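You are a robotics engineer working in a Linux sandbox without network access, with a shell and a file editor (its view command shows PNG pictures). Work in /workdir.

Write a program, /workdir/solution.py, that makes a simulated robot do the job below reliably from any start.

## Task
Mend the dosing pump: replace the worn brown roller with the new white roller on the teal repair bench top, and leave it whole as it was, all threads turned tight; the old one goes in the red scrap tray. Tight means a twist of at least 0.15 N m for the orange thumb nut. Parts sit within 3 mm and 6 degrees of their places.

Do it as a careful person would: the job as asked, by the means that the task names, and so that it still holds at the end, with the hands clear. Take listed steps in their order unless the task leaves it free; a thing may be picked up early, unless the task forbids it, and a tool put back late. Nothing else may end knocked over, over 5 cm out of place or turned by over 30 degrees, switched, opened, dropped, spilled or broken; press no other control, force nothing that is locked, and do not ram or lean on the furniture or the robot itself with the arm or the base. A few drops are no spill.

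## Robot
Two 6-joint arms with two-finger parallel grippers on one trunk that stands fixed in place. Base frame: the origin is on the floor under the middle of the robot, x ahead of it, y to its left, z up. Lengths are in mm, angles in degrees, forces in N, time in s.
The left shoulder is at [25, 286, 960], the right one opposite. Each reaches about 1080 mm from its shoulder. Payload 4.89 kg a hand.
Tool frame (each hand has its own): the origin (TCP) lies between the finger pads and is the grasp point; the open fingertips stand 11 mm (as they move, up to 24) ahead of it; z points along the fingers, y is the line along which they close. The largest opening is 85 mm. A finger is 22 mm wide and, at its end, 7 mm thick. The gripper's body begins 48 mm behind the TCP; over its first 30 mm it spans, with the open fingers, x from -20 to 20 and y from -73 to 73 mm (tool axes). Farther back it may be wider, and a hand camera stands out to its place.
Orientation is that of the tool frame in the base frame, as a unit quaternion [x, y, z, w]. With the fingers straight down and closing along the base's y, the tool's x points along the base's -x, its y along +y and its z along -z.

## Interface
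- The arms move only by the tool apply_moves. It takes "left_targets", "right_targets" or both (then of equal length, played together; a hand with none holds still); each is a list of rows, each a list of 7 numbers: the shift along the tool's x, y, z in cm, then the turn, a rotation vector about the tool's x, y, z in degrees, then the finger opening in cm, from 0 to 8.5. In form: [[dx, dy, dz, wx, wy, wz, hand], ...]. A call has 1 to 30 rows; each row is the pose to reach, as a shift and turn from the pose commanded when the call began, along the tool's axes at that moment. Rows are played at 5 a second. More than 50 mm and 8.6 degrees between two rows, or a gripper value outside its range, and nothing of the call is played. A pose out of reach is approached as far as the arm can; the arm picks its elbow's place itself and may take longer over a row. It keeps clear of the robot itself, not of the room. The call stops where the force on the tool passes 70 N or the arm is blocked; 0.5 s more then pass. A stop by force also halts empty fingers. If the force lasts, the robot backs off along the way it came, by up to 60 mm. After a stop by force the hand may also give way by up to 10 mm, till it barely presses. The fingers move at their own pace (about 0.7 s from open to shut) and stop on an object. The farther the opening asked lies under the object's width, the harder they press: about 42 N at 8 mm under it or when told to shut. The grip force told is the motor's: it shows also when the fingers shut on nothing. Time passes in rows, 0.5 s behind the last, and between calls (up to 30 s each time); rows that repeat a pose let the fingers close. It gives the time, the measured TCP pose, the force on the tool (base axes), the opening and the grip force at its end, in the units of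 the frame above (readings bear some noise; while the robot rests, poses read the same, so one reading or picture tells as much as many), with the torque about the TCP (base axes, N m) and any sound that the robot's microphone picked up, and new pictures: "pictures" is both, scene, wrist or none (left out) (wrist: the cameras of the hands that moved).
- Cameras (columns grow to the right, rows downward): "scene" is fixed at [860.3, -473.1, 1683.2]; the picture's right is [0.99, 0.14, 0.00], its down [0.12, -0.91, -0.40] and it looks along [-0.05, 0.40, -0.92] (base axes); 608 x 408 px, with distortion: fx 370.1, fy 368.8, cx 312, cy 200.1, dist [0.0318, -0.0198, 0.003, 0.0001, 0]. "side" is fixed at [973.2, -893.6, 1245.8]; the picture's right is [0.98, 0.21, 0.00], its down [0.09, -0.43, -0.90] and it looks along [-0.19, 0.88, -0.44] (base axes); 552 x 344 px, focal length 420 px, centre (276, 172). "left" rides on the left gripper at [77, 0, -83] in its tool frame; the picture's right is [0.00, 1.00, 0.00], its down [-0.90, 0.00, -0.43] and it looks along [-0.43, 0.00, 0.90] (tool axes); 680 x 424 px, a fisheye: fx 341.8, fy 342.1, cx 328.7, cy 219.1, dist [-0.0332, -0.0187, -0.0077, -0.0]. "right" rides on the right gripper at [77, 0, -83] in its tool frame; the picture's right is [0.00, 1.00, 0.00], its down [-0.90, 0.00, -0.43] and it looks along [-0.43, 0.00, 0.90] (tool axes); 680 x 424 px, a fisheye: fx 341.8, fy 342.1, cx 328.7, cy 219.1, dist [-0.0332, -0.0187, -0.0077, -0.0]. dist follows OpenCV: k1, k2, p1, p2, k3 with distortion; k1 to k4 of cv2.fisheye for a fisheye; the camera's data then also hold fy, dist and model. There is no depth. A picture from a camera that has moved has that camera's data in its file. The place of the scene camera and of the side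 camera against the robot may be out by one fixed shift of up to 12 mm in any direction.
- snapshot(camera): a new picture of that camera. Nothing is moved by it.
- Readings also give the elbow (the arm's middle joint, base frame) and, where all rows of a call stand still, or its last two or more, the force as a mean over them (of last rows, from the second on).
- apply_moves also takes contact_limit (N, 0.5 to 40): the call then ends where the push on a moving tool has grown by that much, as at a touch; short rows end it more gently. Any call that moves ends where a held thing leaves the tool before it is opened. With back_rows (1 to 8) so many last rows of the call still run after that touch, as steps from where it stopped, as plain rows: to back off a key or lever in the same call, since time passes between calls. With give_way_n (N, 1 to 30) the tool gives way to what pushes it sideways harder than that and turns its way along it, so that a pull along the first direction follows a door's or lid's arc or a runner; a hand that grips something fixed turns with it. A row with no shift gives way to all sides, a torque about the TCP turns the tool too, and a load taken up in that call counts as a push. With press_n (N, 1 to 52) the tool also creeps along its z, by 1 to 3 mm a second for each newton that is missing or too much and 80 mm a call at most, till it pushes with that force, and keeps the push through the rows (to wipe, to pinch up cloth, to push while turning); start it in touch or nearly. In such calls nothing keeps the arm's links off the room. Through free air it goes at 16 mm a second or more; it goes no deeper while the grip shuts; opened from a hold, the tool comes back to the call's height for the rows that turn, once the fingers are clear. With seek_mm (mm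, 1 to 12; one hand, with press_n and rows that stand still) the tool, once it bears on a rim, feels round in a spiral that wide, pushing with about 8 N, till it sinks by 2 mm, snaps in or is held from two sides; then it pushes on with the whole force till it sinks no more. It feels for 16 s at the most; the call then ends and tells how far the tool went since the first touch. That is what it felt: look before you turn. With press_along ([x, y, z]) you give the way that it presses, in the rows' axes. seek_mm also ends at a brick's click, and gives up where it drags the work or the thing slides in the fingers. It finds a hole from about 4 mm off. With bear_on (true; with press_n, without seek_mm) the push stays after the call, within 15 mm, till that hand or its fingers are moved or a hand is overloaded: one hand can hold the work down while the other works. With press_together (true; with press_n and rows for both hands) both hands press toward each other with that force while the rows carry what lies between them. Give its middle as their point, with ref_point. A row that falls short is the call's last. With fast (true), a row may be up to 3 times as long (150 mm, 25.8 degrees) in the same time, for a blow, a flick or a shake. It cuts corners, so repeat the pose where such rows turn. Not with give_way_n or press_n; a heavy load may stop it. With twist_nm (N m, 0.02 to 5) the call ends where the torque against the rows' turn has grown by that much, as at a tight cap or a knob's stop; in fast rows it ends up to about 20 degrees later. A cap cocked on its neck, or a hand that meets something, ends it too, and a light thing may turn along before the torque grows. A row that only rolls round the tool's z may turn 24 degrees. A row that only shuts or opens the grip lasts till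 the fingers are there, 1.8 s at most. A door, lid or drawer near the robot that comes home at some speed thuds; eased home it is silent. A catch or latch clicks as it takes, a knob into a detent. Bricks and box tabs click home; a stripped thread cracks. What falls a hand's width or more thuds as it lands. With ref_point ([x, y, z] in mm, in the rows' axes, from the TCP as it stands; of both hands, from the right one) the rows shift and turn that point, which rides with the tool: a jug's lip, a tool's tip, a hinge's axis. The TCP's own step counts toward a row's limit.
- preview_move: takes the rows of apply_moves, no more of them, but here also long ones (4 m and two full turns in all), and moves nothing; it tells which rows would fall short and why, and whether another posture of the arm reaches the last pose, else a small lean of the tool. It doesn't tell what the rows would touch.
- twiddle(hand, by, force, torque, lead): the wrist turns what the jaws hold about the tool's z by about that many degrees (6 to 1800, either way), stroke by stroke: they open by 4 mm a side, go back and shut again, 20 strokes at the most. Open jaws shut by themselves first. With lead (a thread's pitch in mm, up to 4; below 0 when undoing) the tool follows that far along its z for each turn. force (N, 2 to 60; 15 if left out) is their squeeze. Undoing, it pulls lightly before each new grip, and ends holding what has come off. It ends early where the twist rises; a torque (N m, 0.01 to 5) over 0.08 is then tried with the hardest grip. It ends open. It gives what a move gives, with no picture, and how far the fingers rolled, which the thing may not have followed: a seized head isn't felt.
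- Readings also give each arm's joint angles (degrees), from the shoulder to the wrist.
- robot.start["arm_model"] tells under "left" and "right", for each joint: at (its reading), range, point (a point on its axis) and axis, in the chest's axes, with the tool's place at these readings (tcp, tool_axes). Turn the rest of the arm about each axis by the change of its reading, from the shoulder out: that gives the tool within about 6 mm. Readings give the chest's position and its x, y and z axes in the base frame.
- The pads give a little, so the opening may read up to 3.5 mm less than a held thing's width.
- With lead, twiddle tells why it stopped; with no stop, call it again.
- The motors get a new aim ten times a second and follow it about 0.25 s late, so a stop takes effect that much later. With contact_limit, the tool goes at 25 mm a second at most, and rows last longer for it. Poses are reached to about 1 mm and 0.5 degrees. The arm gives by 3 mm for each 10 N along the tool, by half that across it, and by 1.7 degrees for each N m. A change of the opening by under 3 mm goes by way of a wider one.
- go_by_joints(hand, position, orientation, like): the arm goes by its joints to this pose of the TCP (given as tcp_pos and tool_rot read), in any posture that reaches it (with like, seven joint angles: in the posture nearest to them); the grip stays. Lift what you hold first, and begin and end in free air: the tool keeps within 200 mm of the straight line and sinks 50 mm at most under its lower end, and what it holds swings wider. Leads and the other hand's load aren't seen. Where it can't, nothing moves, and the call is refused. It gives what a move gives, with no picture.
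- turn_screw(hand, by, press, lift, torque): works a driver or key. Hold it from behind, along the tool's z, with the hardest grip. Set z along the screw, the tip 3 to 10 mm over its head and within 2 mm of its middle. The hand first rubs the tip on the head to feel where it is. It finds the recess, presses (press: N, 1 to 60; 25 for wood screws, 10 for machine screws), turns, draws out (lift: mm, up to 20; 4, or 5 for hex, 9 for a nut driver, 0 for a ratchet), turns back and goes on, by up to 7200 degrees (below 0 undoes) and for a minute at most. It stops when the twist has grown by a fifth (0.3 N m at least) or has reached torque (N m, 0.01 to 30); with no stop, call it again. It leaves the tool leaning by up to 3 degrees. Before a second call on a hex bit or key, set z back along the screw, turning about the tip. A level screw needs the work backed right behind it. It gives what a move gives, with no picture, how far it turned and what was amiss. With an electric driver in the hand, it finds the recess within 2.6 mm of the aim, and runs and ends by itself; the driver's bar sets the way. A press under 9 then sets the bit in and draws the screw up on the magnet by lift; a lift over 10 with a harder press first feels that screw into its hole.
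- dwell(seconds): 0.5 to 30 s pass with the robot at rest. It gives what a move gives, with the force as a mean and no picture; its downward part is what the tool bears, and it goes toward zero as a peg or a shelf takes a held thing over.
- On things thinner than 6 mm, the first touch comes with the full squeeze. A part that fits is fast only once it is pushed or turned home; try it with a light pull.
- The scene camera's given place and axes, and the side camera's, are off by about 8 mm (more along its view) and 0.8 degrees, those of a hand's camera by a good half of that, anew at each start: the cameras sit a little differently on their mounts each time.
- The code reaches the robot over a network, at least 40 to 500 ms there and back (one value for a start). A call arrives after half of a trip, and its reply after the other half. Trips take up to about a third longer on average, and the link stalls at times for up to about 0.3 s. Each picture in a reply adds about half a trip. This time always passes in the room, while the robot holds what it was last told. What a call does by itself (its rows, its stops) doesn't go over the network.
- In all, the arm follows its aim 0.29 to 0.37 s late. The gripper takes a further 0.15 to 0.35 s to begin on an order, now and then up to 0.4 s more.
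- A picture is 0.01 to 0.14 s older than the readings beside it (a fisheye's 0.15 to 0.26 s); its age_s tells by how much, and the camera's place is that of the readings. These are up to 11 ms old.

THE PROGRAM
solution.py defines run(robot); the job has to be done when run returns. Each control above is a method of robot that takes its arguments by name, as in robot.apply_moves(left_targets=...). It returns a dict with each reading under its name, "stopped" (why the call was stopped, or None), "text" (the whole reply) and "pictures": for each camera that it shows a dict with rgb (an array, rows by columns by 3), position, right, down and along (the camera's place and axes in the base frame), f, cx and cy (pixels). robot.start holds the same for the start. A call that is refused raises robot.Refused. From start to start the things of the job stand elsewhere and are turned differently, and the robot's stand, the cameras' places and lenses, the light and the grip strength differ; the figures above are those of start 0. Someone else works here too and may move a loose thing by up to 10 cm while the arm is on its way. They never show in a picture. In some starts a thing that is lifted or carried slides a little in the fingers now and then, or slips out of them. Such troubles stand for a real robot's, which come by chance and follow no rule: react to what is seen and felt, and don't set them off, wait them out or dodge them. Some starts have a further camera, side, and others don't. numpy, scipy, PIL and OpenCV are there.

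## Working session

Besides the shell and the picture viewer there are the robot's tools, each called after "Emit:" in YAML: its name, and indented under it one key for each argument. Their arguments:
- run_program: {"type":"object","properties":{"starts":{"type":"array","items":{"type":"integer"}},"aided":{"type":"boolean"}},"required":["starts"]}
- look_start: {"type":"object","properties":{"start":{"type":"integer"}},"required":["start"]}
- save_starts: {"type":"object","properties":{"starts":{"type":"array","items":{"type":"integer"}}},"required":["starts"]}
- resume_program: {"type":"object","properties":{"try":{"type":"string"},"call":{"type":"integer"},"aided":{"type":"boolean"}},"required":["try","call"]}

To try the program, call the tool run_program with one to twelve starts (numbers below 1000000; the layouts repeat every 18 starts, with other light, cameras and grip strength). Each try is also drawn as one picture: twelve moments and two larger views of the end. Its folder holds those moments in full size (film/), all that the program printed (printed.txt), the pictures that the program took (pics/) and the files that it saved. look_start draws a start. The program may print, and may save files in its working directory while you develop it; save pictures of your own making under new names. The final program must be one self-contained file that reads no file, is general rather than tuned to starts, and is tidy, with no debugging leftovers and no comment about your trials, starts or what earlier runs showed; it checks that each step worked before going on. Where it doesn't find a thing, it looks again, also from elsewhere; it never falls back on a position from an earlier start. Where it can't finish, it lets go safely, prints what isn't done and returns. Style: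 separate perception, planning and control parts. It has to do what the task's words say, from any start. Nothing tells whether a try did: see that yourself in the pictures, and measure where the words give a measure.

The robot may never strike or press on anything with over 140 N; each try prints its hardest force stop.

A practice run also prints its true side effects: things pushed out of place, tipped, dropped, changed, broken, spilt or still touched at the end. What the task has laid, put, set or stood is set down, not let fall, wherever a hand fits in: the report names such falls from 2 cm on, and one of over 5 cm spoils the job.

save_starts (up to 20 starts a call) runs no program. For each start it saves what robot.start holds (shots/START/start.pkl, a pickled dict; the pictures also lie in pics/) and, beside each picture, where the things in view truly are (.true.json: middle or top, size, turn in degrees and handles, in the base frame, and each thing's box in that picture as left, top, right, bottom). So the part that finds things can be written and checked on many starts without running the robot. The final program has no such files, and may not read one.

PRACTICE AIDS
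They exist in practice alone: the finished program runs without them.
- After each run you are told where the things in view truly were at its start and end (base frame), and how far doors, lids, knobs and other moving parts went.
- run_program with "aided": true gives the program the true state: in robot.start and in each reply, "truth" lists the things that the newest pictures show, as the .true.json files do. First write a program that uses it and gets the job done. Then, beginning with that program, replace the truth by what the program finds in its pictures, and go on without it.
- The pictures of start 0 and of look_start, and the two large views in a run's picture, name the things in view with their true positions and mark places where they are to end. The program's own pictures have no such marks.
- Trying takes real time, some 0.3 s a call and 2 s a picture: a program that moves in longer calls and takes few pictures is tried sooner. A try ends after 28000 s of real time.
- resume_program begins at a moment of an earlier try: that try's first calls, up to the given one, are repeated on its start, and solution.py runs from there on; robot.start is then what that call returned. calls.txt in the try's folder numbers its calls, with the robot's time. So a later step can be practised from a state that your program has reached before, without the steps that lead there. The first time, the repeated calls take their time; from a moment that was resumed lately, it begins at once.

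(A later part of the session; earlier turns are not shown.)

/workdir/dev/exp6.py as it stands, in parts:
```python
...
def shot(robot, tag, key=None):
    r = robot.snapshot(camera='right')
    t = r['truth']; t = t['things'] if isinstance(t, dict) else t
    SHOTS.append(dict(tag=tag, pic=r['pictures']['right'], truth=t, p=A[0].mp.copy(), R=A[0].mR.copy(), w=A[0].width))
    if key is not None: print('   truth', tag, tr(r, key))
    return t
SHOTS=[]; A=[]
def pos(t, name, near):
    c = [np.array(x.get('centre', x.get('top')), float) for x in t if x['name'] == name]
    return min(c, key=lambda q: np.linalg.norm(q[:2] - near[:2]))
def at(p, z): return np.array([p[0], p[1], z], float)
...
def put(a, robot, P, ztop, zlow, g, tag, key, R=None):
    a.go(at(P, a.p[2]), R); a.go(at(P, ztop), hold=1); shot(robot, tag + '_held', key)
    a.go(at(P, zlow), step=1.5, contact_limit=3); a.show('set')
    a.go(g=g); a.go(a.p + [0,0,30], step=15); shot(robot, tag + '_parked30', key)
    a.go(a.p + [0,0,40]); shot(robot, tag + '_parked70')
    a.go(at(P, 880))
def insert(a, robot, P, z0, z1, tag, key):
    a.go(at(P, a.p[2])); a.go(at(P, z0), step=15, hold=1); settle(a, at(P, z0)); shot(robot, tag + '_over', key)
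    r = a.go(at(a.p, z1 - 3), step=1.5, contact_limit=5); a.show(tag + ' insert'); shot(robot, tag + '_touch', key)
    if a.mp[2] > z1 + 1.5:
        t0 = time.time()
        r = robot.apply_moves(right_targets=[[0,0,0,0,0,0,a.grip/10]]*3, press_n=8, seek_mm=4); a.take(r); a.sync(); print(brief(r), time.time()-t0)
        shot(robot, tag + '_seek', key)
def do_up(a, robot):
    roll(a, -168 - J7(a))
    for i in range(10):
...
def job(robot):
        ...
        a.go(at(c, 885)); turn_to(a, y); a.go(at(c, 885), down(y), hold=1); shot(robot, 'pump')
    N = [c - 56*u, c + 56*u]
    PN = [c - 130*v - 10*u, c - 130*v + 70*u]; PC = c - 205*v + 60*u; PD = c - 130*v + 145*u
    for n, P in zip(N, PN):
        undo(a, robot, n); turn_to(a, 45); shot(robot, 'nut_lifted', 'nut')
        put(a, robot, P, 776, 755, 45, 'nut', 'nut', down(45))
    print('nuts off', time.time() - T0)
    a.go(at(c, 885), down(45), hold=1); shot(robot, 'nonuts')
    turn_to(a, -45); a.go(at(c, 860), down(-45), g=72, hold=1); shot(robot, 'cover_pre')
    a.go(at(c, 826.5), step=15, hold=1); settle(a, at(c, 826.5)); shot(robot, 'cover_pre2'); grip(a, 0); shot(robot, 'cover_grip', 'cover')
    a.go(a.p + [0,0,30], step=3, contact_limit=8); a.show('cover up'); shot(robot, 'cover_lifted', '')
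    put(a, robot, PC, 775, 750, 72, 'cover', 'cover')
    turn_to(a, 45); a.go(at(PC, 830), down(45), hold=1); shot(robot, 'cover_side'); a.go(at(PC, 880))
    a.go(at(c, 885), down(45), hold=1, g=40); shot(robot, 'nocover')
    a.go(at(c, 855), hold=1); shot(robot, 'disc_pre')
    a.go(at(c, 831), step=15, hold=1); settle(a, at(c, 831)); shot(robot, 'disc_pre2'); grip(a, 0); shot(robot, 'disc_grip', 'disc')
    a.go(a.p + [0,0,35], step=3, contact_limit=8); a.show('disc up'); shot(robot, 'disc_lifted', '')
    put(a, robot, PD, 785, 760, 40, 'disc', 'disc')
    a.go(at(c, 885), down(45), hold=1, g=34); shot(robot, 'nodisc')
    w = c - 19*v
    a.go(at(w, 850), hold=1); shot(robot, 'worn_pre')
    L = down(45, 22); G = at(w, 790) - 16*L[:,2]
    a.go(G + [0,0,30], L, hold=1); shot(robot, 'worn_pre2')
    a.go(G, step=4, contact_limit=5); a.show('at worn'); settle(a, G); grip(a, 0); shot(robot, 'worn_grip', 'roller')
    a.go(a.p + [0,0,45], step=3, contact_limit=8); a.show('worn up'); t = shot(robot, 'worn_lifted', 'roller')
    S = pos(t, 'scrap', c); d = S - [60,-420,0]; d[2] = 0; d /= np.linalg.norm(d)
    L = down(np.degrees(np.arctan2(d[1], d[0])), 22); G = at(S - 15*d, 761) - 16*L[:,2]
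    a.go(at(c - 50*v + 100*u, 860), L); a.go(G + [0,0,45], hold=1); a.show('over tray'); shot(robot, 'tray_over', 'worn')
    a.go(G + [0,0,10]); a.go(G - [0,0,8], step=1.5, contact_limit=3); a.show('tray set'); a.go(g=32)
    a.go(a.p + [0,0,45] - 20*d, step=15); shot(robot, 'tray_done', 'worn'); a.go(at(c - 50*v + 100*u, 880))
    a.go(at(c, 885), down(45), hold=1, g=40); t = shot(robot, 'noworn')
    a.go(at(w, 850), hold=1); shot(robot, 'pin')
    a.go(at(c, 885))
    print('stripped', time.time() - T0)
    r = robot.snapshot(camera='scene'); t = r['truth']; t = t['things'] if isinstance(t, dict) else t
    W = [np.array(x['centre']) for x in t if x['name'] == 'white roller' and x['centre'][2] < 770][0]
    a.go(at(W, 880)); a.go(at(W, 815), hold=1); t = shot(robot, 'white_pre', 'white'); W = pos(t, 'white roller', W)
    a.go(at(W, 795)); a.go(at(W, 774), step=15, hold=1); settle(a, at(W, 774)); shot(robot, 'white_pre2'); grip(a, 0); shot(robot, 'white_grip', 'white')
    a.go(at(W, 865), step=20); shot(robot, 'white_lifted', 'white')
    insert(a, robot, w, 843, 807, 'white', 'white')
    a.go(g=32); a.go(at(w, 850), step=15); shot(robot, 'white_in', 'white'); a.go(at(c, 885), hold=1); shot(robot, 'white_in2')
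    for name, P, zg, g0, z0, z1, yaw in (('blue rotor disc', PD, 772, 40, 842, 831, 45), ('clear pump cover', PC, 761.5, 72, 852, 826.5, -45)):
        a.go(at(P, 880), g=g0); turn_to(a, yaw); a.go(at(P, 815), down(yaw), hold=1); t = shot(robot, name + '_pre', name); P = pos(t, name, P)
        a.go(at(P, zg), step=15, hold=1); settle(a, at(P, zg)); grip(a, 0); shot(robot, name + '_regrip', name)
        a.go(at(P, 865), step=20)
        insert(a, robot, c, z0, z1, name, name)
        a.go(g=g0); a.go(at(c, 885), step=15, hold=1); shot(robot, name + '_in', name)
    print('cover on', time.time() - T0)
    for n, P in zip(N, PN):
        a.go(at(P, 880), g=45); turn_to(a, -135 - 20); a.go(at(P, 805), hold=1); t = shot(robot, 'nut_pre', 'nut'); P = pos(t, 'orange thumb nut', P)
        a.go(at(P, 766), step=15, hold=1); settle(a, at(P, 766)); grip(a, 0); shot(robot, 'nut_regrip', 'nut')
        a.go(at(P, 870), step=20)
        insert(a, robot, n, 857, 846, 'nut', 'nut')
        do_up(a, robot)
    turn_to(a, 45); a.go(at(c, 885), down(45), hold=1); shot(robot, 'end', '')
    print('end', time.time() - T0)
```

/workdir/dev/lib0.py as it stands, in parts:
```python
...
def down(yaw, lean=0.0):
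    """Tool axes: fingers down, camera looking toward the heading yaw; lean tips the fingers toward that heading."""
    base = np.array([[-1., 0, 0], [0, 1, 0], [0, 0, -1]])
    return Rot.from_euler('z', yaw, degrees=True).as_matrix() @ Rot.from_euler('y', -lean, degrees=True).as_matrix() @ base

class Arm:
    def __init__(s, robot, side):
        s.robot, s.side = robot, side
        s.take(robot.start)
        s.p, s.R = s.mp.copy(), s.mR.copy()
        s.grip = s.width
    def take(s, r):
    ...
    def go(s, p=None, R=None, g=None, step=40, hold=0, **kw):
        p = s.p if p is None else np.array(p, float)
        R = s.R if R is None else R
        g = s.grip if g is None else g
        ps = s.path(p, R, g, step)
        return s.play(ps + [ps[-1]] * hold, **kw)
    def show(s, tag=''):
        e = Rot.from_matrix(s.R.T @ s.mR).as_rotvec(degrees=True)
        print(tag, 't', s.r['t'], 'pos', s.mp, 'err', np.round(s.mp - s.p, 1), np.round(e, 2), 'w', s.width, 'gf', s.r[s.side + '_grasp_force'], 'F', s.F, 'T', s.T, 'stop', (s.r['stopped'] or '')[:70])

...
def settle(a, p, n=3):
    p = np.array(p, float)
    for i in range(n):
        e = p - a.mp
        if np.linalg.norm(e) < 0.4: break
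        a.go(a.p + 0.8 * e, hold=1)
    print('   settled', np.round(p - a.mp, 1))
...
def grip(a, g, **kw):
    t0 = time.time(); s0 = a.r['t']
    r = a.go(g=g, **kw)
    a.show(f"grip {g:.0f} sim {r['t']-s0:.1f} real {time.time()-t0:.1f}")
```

Emit:
run_program:
  starts: [0,4,5,10,15,16]
  aided: true

```text
start 0: the program crashed; ended at 6 s after 7 calls; force stops 0; side effects: none; picture: runs/006_start0/film.png
truly, at the start (base frame, mm): white roller middle [714.0, -9.0, 753.0], turned -55.0 degrees; white roller middle [904.0, -156.0, 786.0], turned -45.0 degrees; blue rotor disc middle [886.0, -151.0, 809.0], turned -45.0 degrees; clear pump cover middle [886.0, -151.0, 810.0], turned -45.0 degrees; orange thumb nut middle [846.0, -111.0, 822.0], turned -45.0 degrees; orange thumb nut middle [926.0, -190.0, 822.0], turned -45.0 degrees; worn brown roller middle [873.0, -164.0, 786.0], turned -45.0 degrees; scrap top [1056.0, -278.0, 744.0], turned -45.0 degrees
truly, at the end (base frame, mm): white roller middle [714.0, -9.0, 753.0], turned -55.0 degrees; white roller middle [904.0, -156.0, 786.0], turned -45.0 degrees; blue rotor disc middle [886.0, -151.0, 809.0], turned -45.0 degrees; clear pump cover middle [886.0, -151.0, 810.0], turned -45.0 degrees; orange thumb nut middle [846.0, -111.0, 822.0], turned -45.0 degrees; orange thumb nut middle [926.0, -190.0, 822.0], turned -45.0 degrees; worn brown roller middle [873.0, -164.0, 786.0], turned -45.0 degrees; scrap top [1056.0, -278.0, 744.0], turned -45.0 degrees; dosing pump middle [903.0, -134.0, 783.0], turned -45.0 degrees; red scrap tray middle [1056.0, -278.0, 753.0], turned -45.0 degrees; leaflet middle [1080.0, 38.0, 873.0], turned -38.0 degrees
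wall 9639.603374004364
Traceback (most recent call last):
  File "solution.py", line 153, in run
    try: job(robot)
         ~~~^^^^^^^
  File "solution.py", line 163, in job
    a.go(at(c, 885)); turn_to(a, y); a.go(at(c, 885), down(y), hold=1); shot(robot, 'pump')
                      ~~~~~~~^^^^^^
  File "solution.py", line 105, in turn_to
    if abs(d) > 9: roll(a, d)
                   ~~~~^^^^^^
  File "solution.py", line 76, in roll
    r = a.robot.apply_moves(right_targets=rows, **kw); a.take(r)
Refused: 8.51 is not a number from 0 to 8.5

start 4: the program crashed; ended at 9 s after 7 calls; force stops 0; side effects: none; picture: runs/006_start4/film.png
truly, at the start (base frame, mm): white roller middle [674.0, -107.0, 753.0], turned 81.0 degrees; white roller middle [846.0, -239.0, 786.0], turned -45.0 degrees; blue rotor disc middle [851.0, -257.0, 809.0], turned -45.0 degrees; clear pump cover middle [851.0, -257.0, 810.0], turned -45.0 degrees; orange thumb nut middle [811.0, -217.0, 822.0], turned -45.0 degrees; orange thumb nut middle [890.0, -296.0, 822.0], turned -45.0 degrees; worn brown roller middle [837.0, -270.0, 786.0], turned -45.0 degrees; scrap top [1020.0, -384.0, 744.0], turned -45.0 degrees
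truly, at the end (base frame, mm): white roller middle [674.0, -107.0, 753.0], turned 81.0 degrees; blue rotor disc middle [851.0, -257.0, 809.0], turned -45.0 degrees; clear pump cover middle [851.0, -257.0, 810.0], turned -45.0 degrees; orange thumb nut middle [811.0, -217.0, 822.0], turned -45.0 degrees; orange thumb nut middle [890.0, -296.0, 822.0], turned -45.0 degrees; worn brown roller middle [837.0, -270.0, 786.0], turned -45.0 degrees; scrap top [1020.0, -384.0, 744.0], turned -45.0 degrees; dosing pump middle [867.0, -240.0, 783.0], turned -45.0 degrees; red scrap tray middle [1020.0, -384.0, 753.0], turned -45.0 degrees; leaflet middle [1076.0, -9.0, 873.0], turned -45.0 degrees
wall 9638.634268522263
Traceback (most recent call last):
  File "solution.py", line 153, in run
    try: job(robot)
         ~~~^^^^^^^
  File "solution.py", line 163, in job
    a.go(at(c, 885)); turn_to(a, y); a.go(at(c, 885), down(y), hold=1); shot(robot, 'pump')
                      ~~~~~~~^^^^^^
  File "solution.py", line 105, in turn_to
    if abs(d) > 9: roll(a, d)
                   ~~~~^^^^^^
  File "solution.py", line 76, in roll
    r = a.robot.apply_moves(right_targets=rows, **kw); a.take(r)
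Refused: 8.53 is not a number from 0 to 8.5

start 5: the program crashed; ended at 10 s after 7 calls; force stops 0; side effects: none; picture: runs/006_start5/film.png
truly, at the start (base frame, mm): white roller middle [680.0, 11.0, 753.0], turned -110.0 degrees; white roller middle [881.0, -132.0, 786.0], turned -45.0 degrees; blue rotor disc middle [886.0, -151.0, 809.0], turned -45.0 degrees; clear pump cover middle [886.0, -151.0, 810.0], turned -45.0 degrees; orange thumb nut middle [846.0, -111.0, 822.0], turned -45.0 degrees; orange thumb nut middle [926.0, -190.0, 822.0], turned -45.0 degrees; worn brown roller middle [873.0, -164.0, 786.0], turned -45.0 degrees; scrap top [1056.0, -278.0, 744.0], turned -45.0 degrees; dosing pump middle [903.0, -134.0, 783.0], turned -45.0 degrees
truly, at the end (base frame, mm): white roller middle [680.0, 11.0, 753.0], turned -110.0 degrees; white roller middle [881.0, -132.0, 786.0], turned -45.0 degrees; blue rotor disc middle [886.0, -151.0, 809.0], turned -45.0 degrees; clear pump cover middle [886.0, -151.0, 810.0], turned -45.0 degrees; orange thumb nut middle [846.0, -111.0, 822.0], turned -45.0 degrees; orange thumb nut middle [926.0, -190.0, 822.0], turned -45.0 degrees; worn brown roller middle [873.0, -164.0, 786.0], turned -45.0 degrees; scrap top [1056.0, -278.0, 744.0], turned -45.0 degrees; dosing pump middle [903.0, -134.0, 783.0], turned -45.0 degrees; red scrap tray middle [1056.0, -278.0, 753.0], turned -45.0 degrees; leaflet middle [1066.0, 121.0, 873.0], turned -33.0 degrees
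wall 9638.76871085167
Traceback (most recent call last):
  File "solution.py", line 153, in run
    try: job(robot)
         ~~~^^^^^^^
  File "solution.py", line 163, in job
    a.go(at(c, 885)); turn_to(a, y); a.go(at(c, 885), down(y), hold=1); shot(robot, 'pump')
                      ~~~~~~~^^^^^^
  File "solution.py", line 105, in turn_to
    if abs(d) > 9: roll(a, d)
                   ~~~~^^^^^^
  File "solution.py", line 76, in roll
    r = a.robot.apply_moves(right_targets=rows, **kw); a.take(r)
Refused: 8.53 is not a number from 0 to 8.5

start 10: the program ran to its end; ended at 704 s after 376 calls; force stops 2, the hardest at 80 N; side effects: pm base was pushed out of place; picture: runs/006_start10/film.png
truly, at the start (base frame, mm): white roller middle [723.0, -8.0, 753.0], turned 94.0 degrees; blue rotor disc middle [886.0, -151.0, 809.0], turned -45.0 degrees; clear pump cover middle [886.0, -151.0, 810.0], turned -45.0 degrees; orange thumb nut middle [846.0, -111.0, 822.0], turned -45.0 degrees; orange thumb nut middle [926.0, -190.0, 822.0], turned -45.0 degrees; worn brown roller middle [873.0, -164.0, 786.0], turned -45.0 degrees; scrap top [1056.0, -278.0, 744.0], turned -45.0 degrees; dosing pump middle [903.0, -134.0, 783.0], turned -45.0 degrees
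truly, at the end (base frame, mm): white roller middle [788.0, -211.0, 750.0], turned 133.0 degrees; white roller middle [916.0, -72.0, 786.0], turned -58.0 degrees; blue rotor disc middle [900.0, -62.0, 809.0], turned -62.0 degrees; clear pump cover middle [874.0, -161.0, 760.0], turned -22.0 degrees; orange thumb nut middle [775.0, -235.0, 747.0], turned -9.0 degrees; orange thumb nut middle [798.0, -242.0, 751.0], turned -10.0 degrees; worn brown roller middle [883.0, -71.0, 786.0], turned -62.0 degrees; scrap top [1057.0, -284.0, 744.0], turned -44.0 degrees; dosing pump middle [921.0, -51.0, 783.0], turned -61.0 degrees; red scrap tray middle [1057.0, -284.0, 753.0], turned -44.0 degrees; leaflet middle [1163.0, -49.0, 873.0], turned -53.0 degrees
nge thumb nut', [775.0, -235.0, 747.0], -9.0, 0), ('orange thumb nut', [798.0, -242.0, 751.0], -10.0, 39)]
roll -336 sim 4.8 real 3.9 J7 -168.4 t 682.4 pos [ 925.6 -190.6  833.7] err [-0.1  0.8  0. ] [-0.15  0.   -0.33] w 34.4 gf 0.1 F [ 0.   0.8 -0.4] T [ 0.01 -0.01 -0.03] stop 
roll 3 sim 1.7 real 1.7 J7 -165.5 t 685.7 pos [ 925.7 -190.6  833.8] err [0.  0.8 0.1] [-0.14  0.12 -0.34] w 0.0 gf 24.6 F [-0.2  0.5  0. ] T [ 0.04 -0.01  0.01] stop 
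roll 3 sim 1.6 real 1.7 J7 -162.3 t 687.3 pos [ 925.7 -190.6  833.8] err [0.  0.8 0.1] [-0.14  0.12 -0.12] w 0.0 gf 25.9 F [ 0.2 -0.1 -0.3] T [-0.05  0.    0.  ] stop 
roll 3 sim 1.6 real 1.6 J7 -159.2 t 688.9 pos [ 925.7 -190.7  833.8] err [0.  0.7 0.1] [-0.13  0.13 -0.12] w 0.0 gf 25.8 F [-0.2 -1.2  0.7] T [ 0.01 -0.02  0.  ] stop 
roll 3 sim 1.7 real 1.6 J7 -156.5 t 690.6 pos [ 925.7 -190.7  833.8] err [0.  0.7 0.1] [-0.12  0.13 -0.35] w 0.0 gf 25.8 F [-0.1 -0.3  0.3] T [0.01 0.01 0.01] stop 
roll 3 sim 1.6 real 1.7 J7 -153.5 t 692.2 pos [ 925.7 -190.7  833.8] err [0.  0.7 0.1] [-0.12  0.14 -0.32] w 0.0 gf 25.9 F [-0.1  0.9  0.6] T [ 0.02 -0.01 -0.03] stop 
roll 3 sim 1.6 real 1.6 J7 -150.4 t 693.8 pos [ 925.7 -190.7  833.8] err [0.  0.7 0.1] [-0.11  0.14 -0.28] w 0.0 gf 26.2 F [ 0.3 -0.2 -0.5] T [ 0.01 -0.01 -0.04] stop 
roll 3 sim 1.7 real 2.0 J7 -147.4 t 695.5 pos [ 925.5 -190.9  833.9] err [-0.2  0.5  0.2] [-0.1   0.14 -0.25] w 0.0 gf 26.1 F [ 0.2  0.  -0.5] T [-0.02 -0.03 -0.02] stop 
roll 3 sim 1.6 real 1.6 J7 -144.2 t 697.1 pos [ 925.5 -190.9  833.8] err [-0.2  0.5  0.1] [-0.13  0.03  0.06] w 0.0 gf 25.8 F [ 0.   0.9 -0.1] T [-0.02 -0.02 -0.01] stop 
   truth nut_done [('orange thumb nut', [775.0, -235.0, 747.0], -9.0, 0), ('orange thumb nut', [798.0, -242.0, 751.0], -10.0, 39)]
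roll 105 sim 2.2 real 1.8 J7 -38.8 t 702.6 pos [ 925.8 -190.7  879.3] err [ 0.1  0.7 -0.7] [-0.03  0.27 -0.03] w 40.0 gf 0.0 F [ 0.  -0.9 -0.1] T [0.03 0.02 0.  ] stop 
   truth end [('white roller', [788.0, -211.0, 750.0], 133.0, 90), ('white roller', [916.0, -72.0, 786.0], -58.0, 0), ('blue rotor disc', [900.0, -62.0, 809.0], -62.0, 0), ('clear pump cover', [874.0, -161.0, 760.0], -22.0, 35), ('orange thumb nut', [775.0, -235.0, 747.0], -9.0, 0), ('orange thumb nut', [798.0, -242.0, 751.0], -10.0, 39), ('worn brown roller', [883.0, -71.0, 786.0], -62.0, 0), ('dosing pump', [921.0, -51.0, 783.0], -61.0, 0), ('red scrap tray', [1057.0, -284.0, 753.0], -44.0, 0), ('leaflet', [1163.0, -49.0, 873.0], -53.0, 0)]
end 1395.8131041526794

start 15: the program crashed; ended at 8 s after 7 calls; force stops 0; side effects: none; picture: runs/006_start15/film.png
truly, at the start (base frame, mm): white roller middle [805.0, -26.0, 753.0], turned -133.0 degrees; blue rotor disc middle [886.0, -221.0, 809.0], turned -45.0 degrees; clear pump cover middle [886.0, -222.0, 810.0], turned -45.0 degrees; orange thumb nut middle [846.0, -182.0, 822.0], turned -45.0 degrees; orange thumb nut middle [926.0, -261.0, 822.0], turned -45.0 degrees; worn brown roller middle [873.0, -235.0, 786.0], turned -45.0 degrees; scrap top [960.0, -351.0, 744.0], turned 48.0 degrees
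truly, at the end (base frame, mm): white roller middle [805.0, -26.0, 753.0], turned -133.0 degrees; blue rotor disc middle [886.0, -221.0, 809.0], turned -45.0 degrees; clear pump cover middle [886.0, -222.0, 810.0], turned -45.0 degrees; orange thumb nut middle [846.0, -182.0, 822.0], turned -45.0 degrees; orange thumb nut middle [926.0, -261.0, 822.0], turned -45.0 degrees; worn brown roller middle [873.0, -235.0, 786.0], turned -45.0 degrees; scrap top [960.0, -351.0, 744.0], turned 48.0 degrees; dosing pump middle [903.0, -205.0, 783.0], turned -45.0 degrees; red scrap tray middle [960.0, -351.0, 753.0], turned 48.0 degrees; leaflet middle [991.0, 79.0, 873.0], turned -30.0 degrees
wall 9662.497520446777
Traceback (most recent call last):
  File "solution.py", line 153, in run
    try: job(robot)
         ~~~^^^^^^^
  File "solution.py", line 163, in job
    a.go(at(c, 885)); turn_to(a, y); a.go(at(c, 885), down(y), hold=1); shot(robot, 'pump')
                      ~~~~~~~^^^^^^
  File "solution.py", line 105, in turn_to
    if abs(d) > 9: roll(a, d)
                   ~~~~^^^^^^
  File "solution.py", line 76, in roll
    r = a.robot.apply_moves(right_targets=rows, **kw); a.take(r)
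Refused: 8.53 is not a number from 0 to 8.5

start 16: the program crashed; ended at 8 s after 7 calls; force stops 0; side effects: none; picture: runs/006_start16/film.png
truly, at the start (base frame, mm): white roller middle [625.0, -28.0, 753.0], turned 55.0 degrees; white roller middle [869.0, -191.0, 786.0], turned -45.0 degrees; blue rotor disc middle [851.0, -186.0, 809.0], turned -45.0 degrees; clear pump cover middle [851.0, -186.0, 810.0], turned -45.0 degrees; orange thumb nut middle [811.0, -146.0, 822.0], turned -45.0 degrees; orange thumb nut middle [890.0, -226.0, 822.0], turned -45.0 degrees; worn brown roller middle [837.0, -199.0, 786.0], turned -45.0 degrees; scrap top [1020.0, -313.0, 744.0], turned -45.0 degrees
truly, at the end (base frame, mm): white roller middle [625.0, -28.0, 753.0], turned 55.0 degrees; white roller middle [869.0, -191.0, 786.0], turned -45.0 degrees; blue rotor disc middle [851.0, -186.0, 809.0], turned -45.0 degrees; clear pump cover middle [851.0, -186.0, 810.0], turned -45.0 degrees; orange thumb nut middle [811.0, -146.0, 822.0], turned -45.0 degrees; orange thumb nut middle [890.0, -226.0, 822.0], turned -45.0 degrees; worn brown roller middle [837.0, -199.0, 786.0], turned -45.0 degrees; scrap top [1020.0, -313.0, 744.0], turned -45.0 degrees; dosing pump middle [867.0, -169.0, 783.0], turned -45.0 degrees; red scrap tray middle [1020.0, -313.0, 753.0], turned -45.0 degrees; leaflet middle [1011.0, 31.0, 873.0], turned -47.0 degrees
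wall 9662.089768886566
Traceback (most recent call last):
  File "solution.py", line 153, in run
    try: job(robot)
         ~~~^^^^^^^
  File "solution.py", line 163, in job
    a.go(at(c, 885)); turn_to(a, y); a.go(at(c, 885), down(y), hold=1); shot(robot, 'pump')
                      ~~~~~~~^^^^^^
  File "solution.py", line 105, in turn_to
    if abs(d) > 9: roll(a, d)
                   ~~~~^^^^^^
  File "solution.py", line 76, in roll
    r = a.robot.apply_moves(right_targets=rows, **kw); a.take(r)
Refused: 8.540000000000001 is not a number from 0 to 8.5
```

```bash
cd /workdir; ls runs; grep -E "^(wall|nuts off|stripped|cover on|end)" runs/006*/printed.txt; ls . runs/006_start0
```

```text
002_start0
003_start0
004_start0
005_start0
005_start1
006_start0
006_start10
006_start15
006_start16
006_start4
006_start5
runs/006_start0/printed.txt:wall 9639.603374004364
runs/006_start10/printed.txt:wall 9639.444510936737
runs/006_start10/printed.txt:nuts off 518.9733011722565
runs/006_start10/printed.txt:stripped 742.4407615661621
runs/006_start10/printed.txt:cover on 1027.7423532009125
runs/006_start10/printed.txt:end 1395.8131041526794
runs/006_start15/printed.txt:wall 9662.497520446777
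runs/006_start16/printed.txt:wall 9662.089768886566
runs/006_start4/printed.txt:wall 9638.634268522263
runs/006_start5/printed.txt:wall 9638.76871085167
.:
dev
pics
runs
shots
solution.py
start0

runs/006_start0:
calls.txt
film
film.png
pics
printed.txt
shots_587_69648.pkl
solution.py
```

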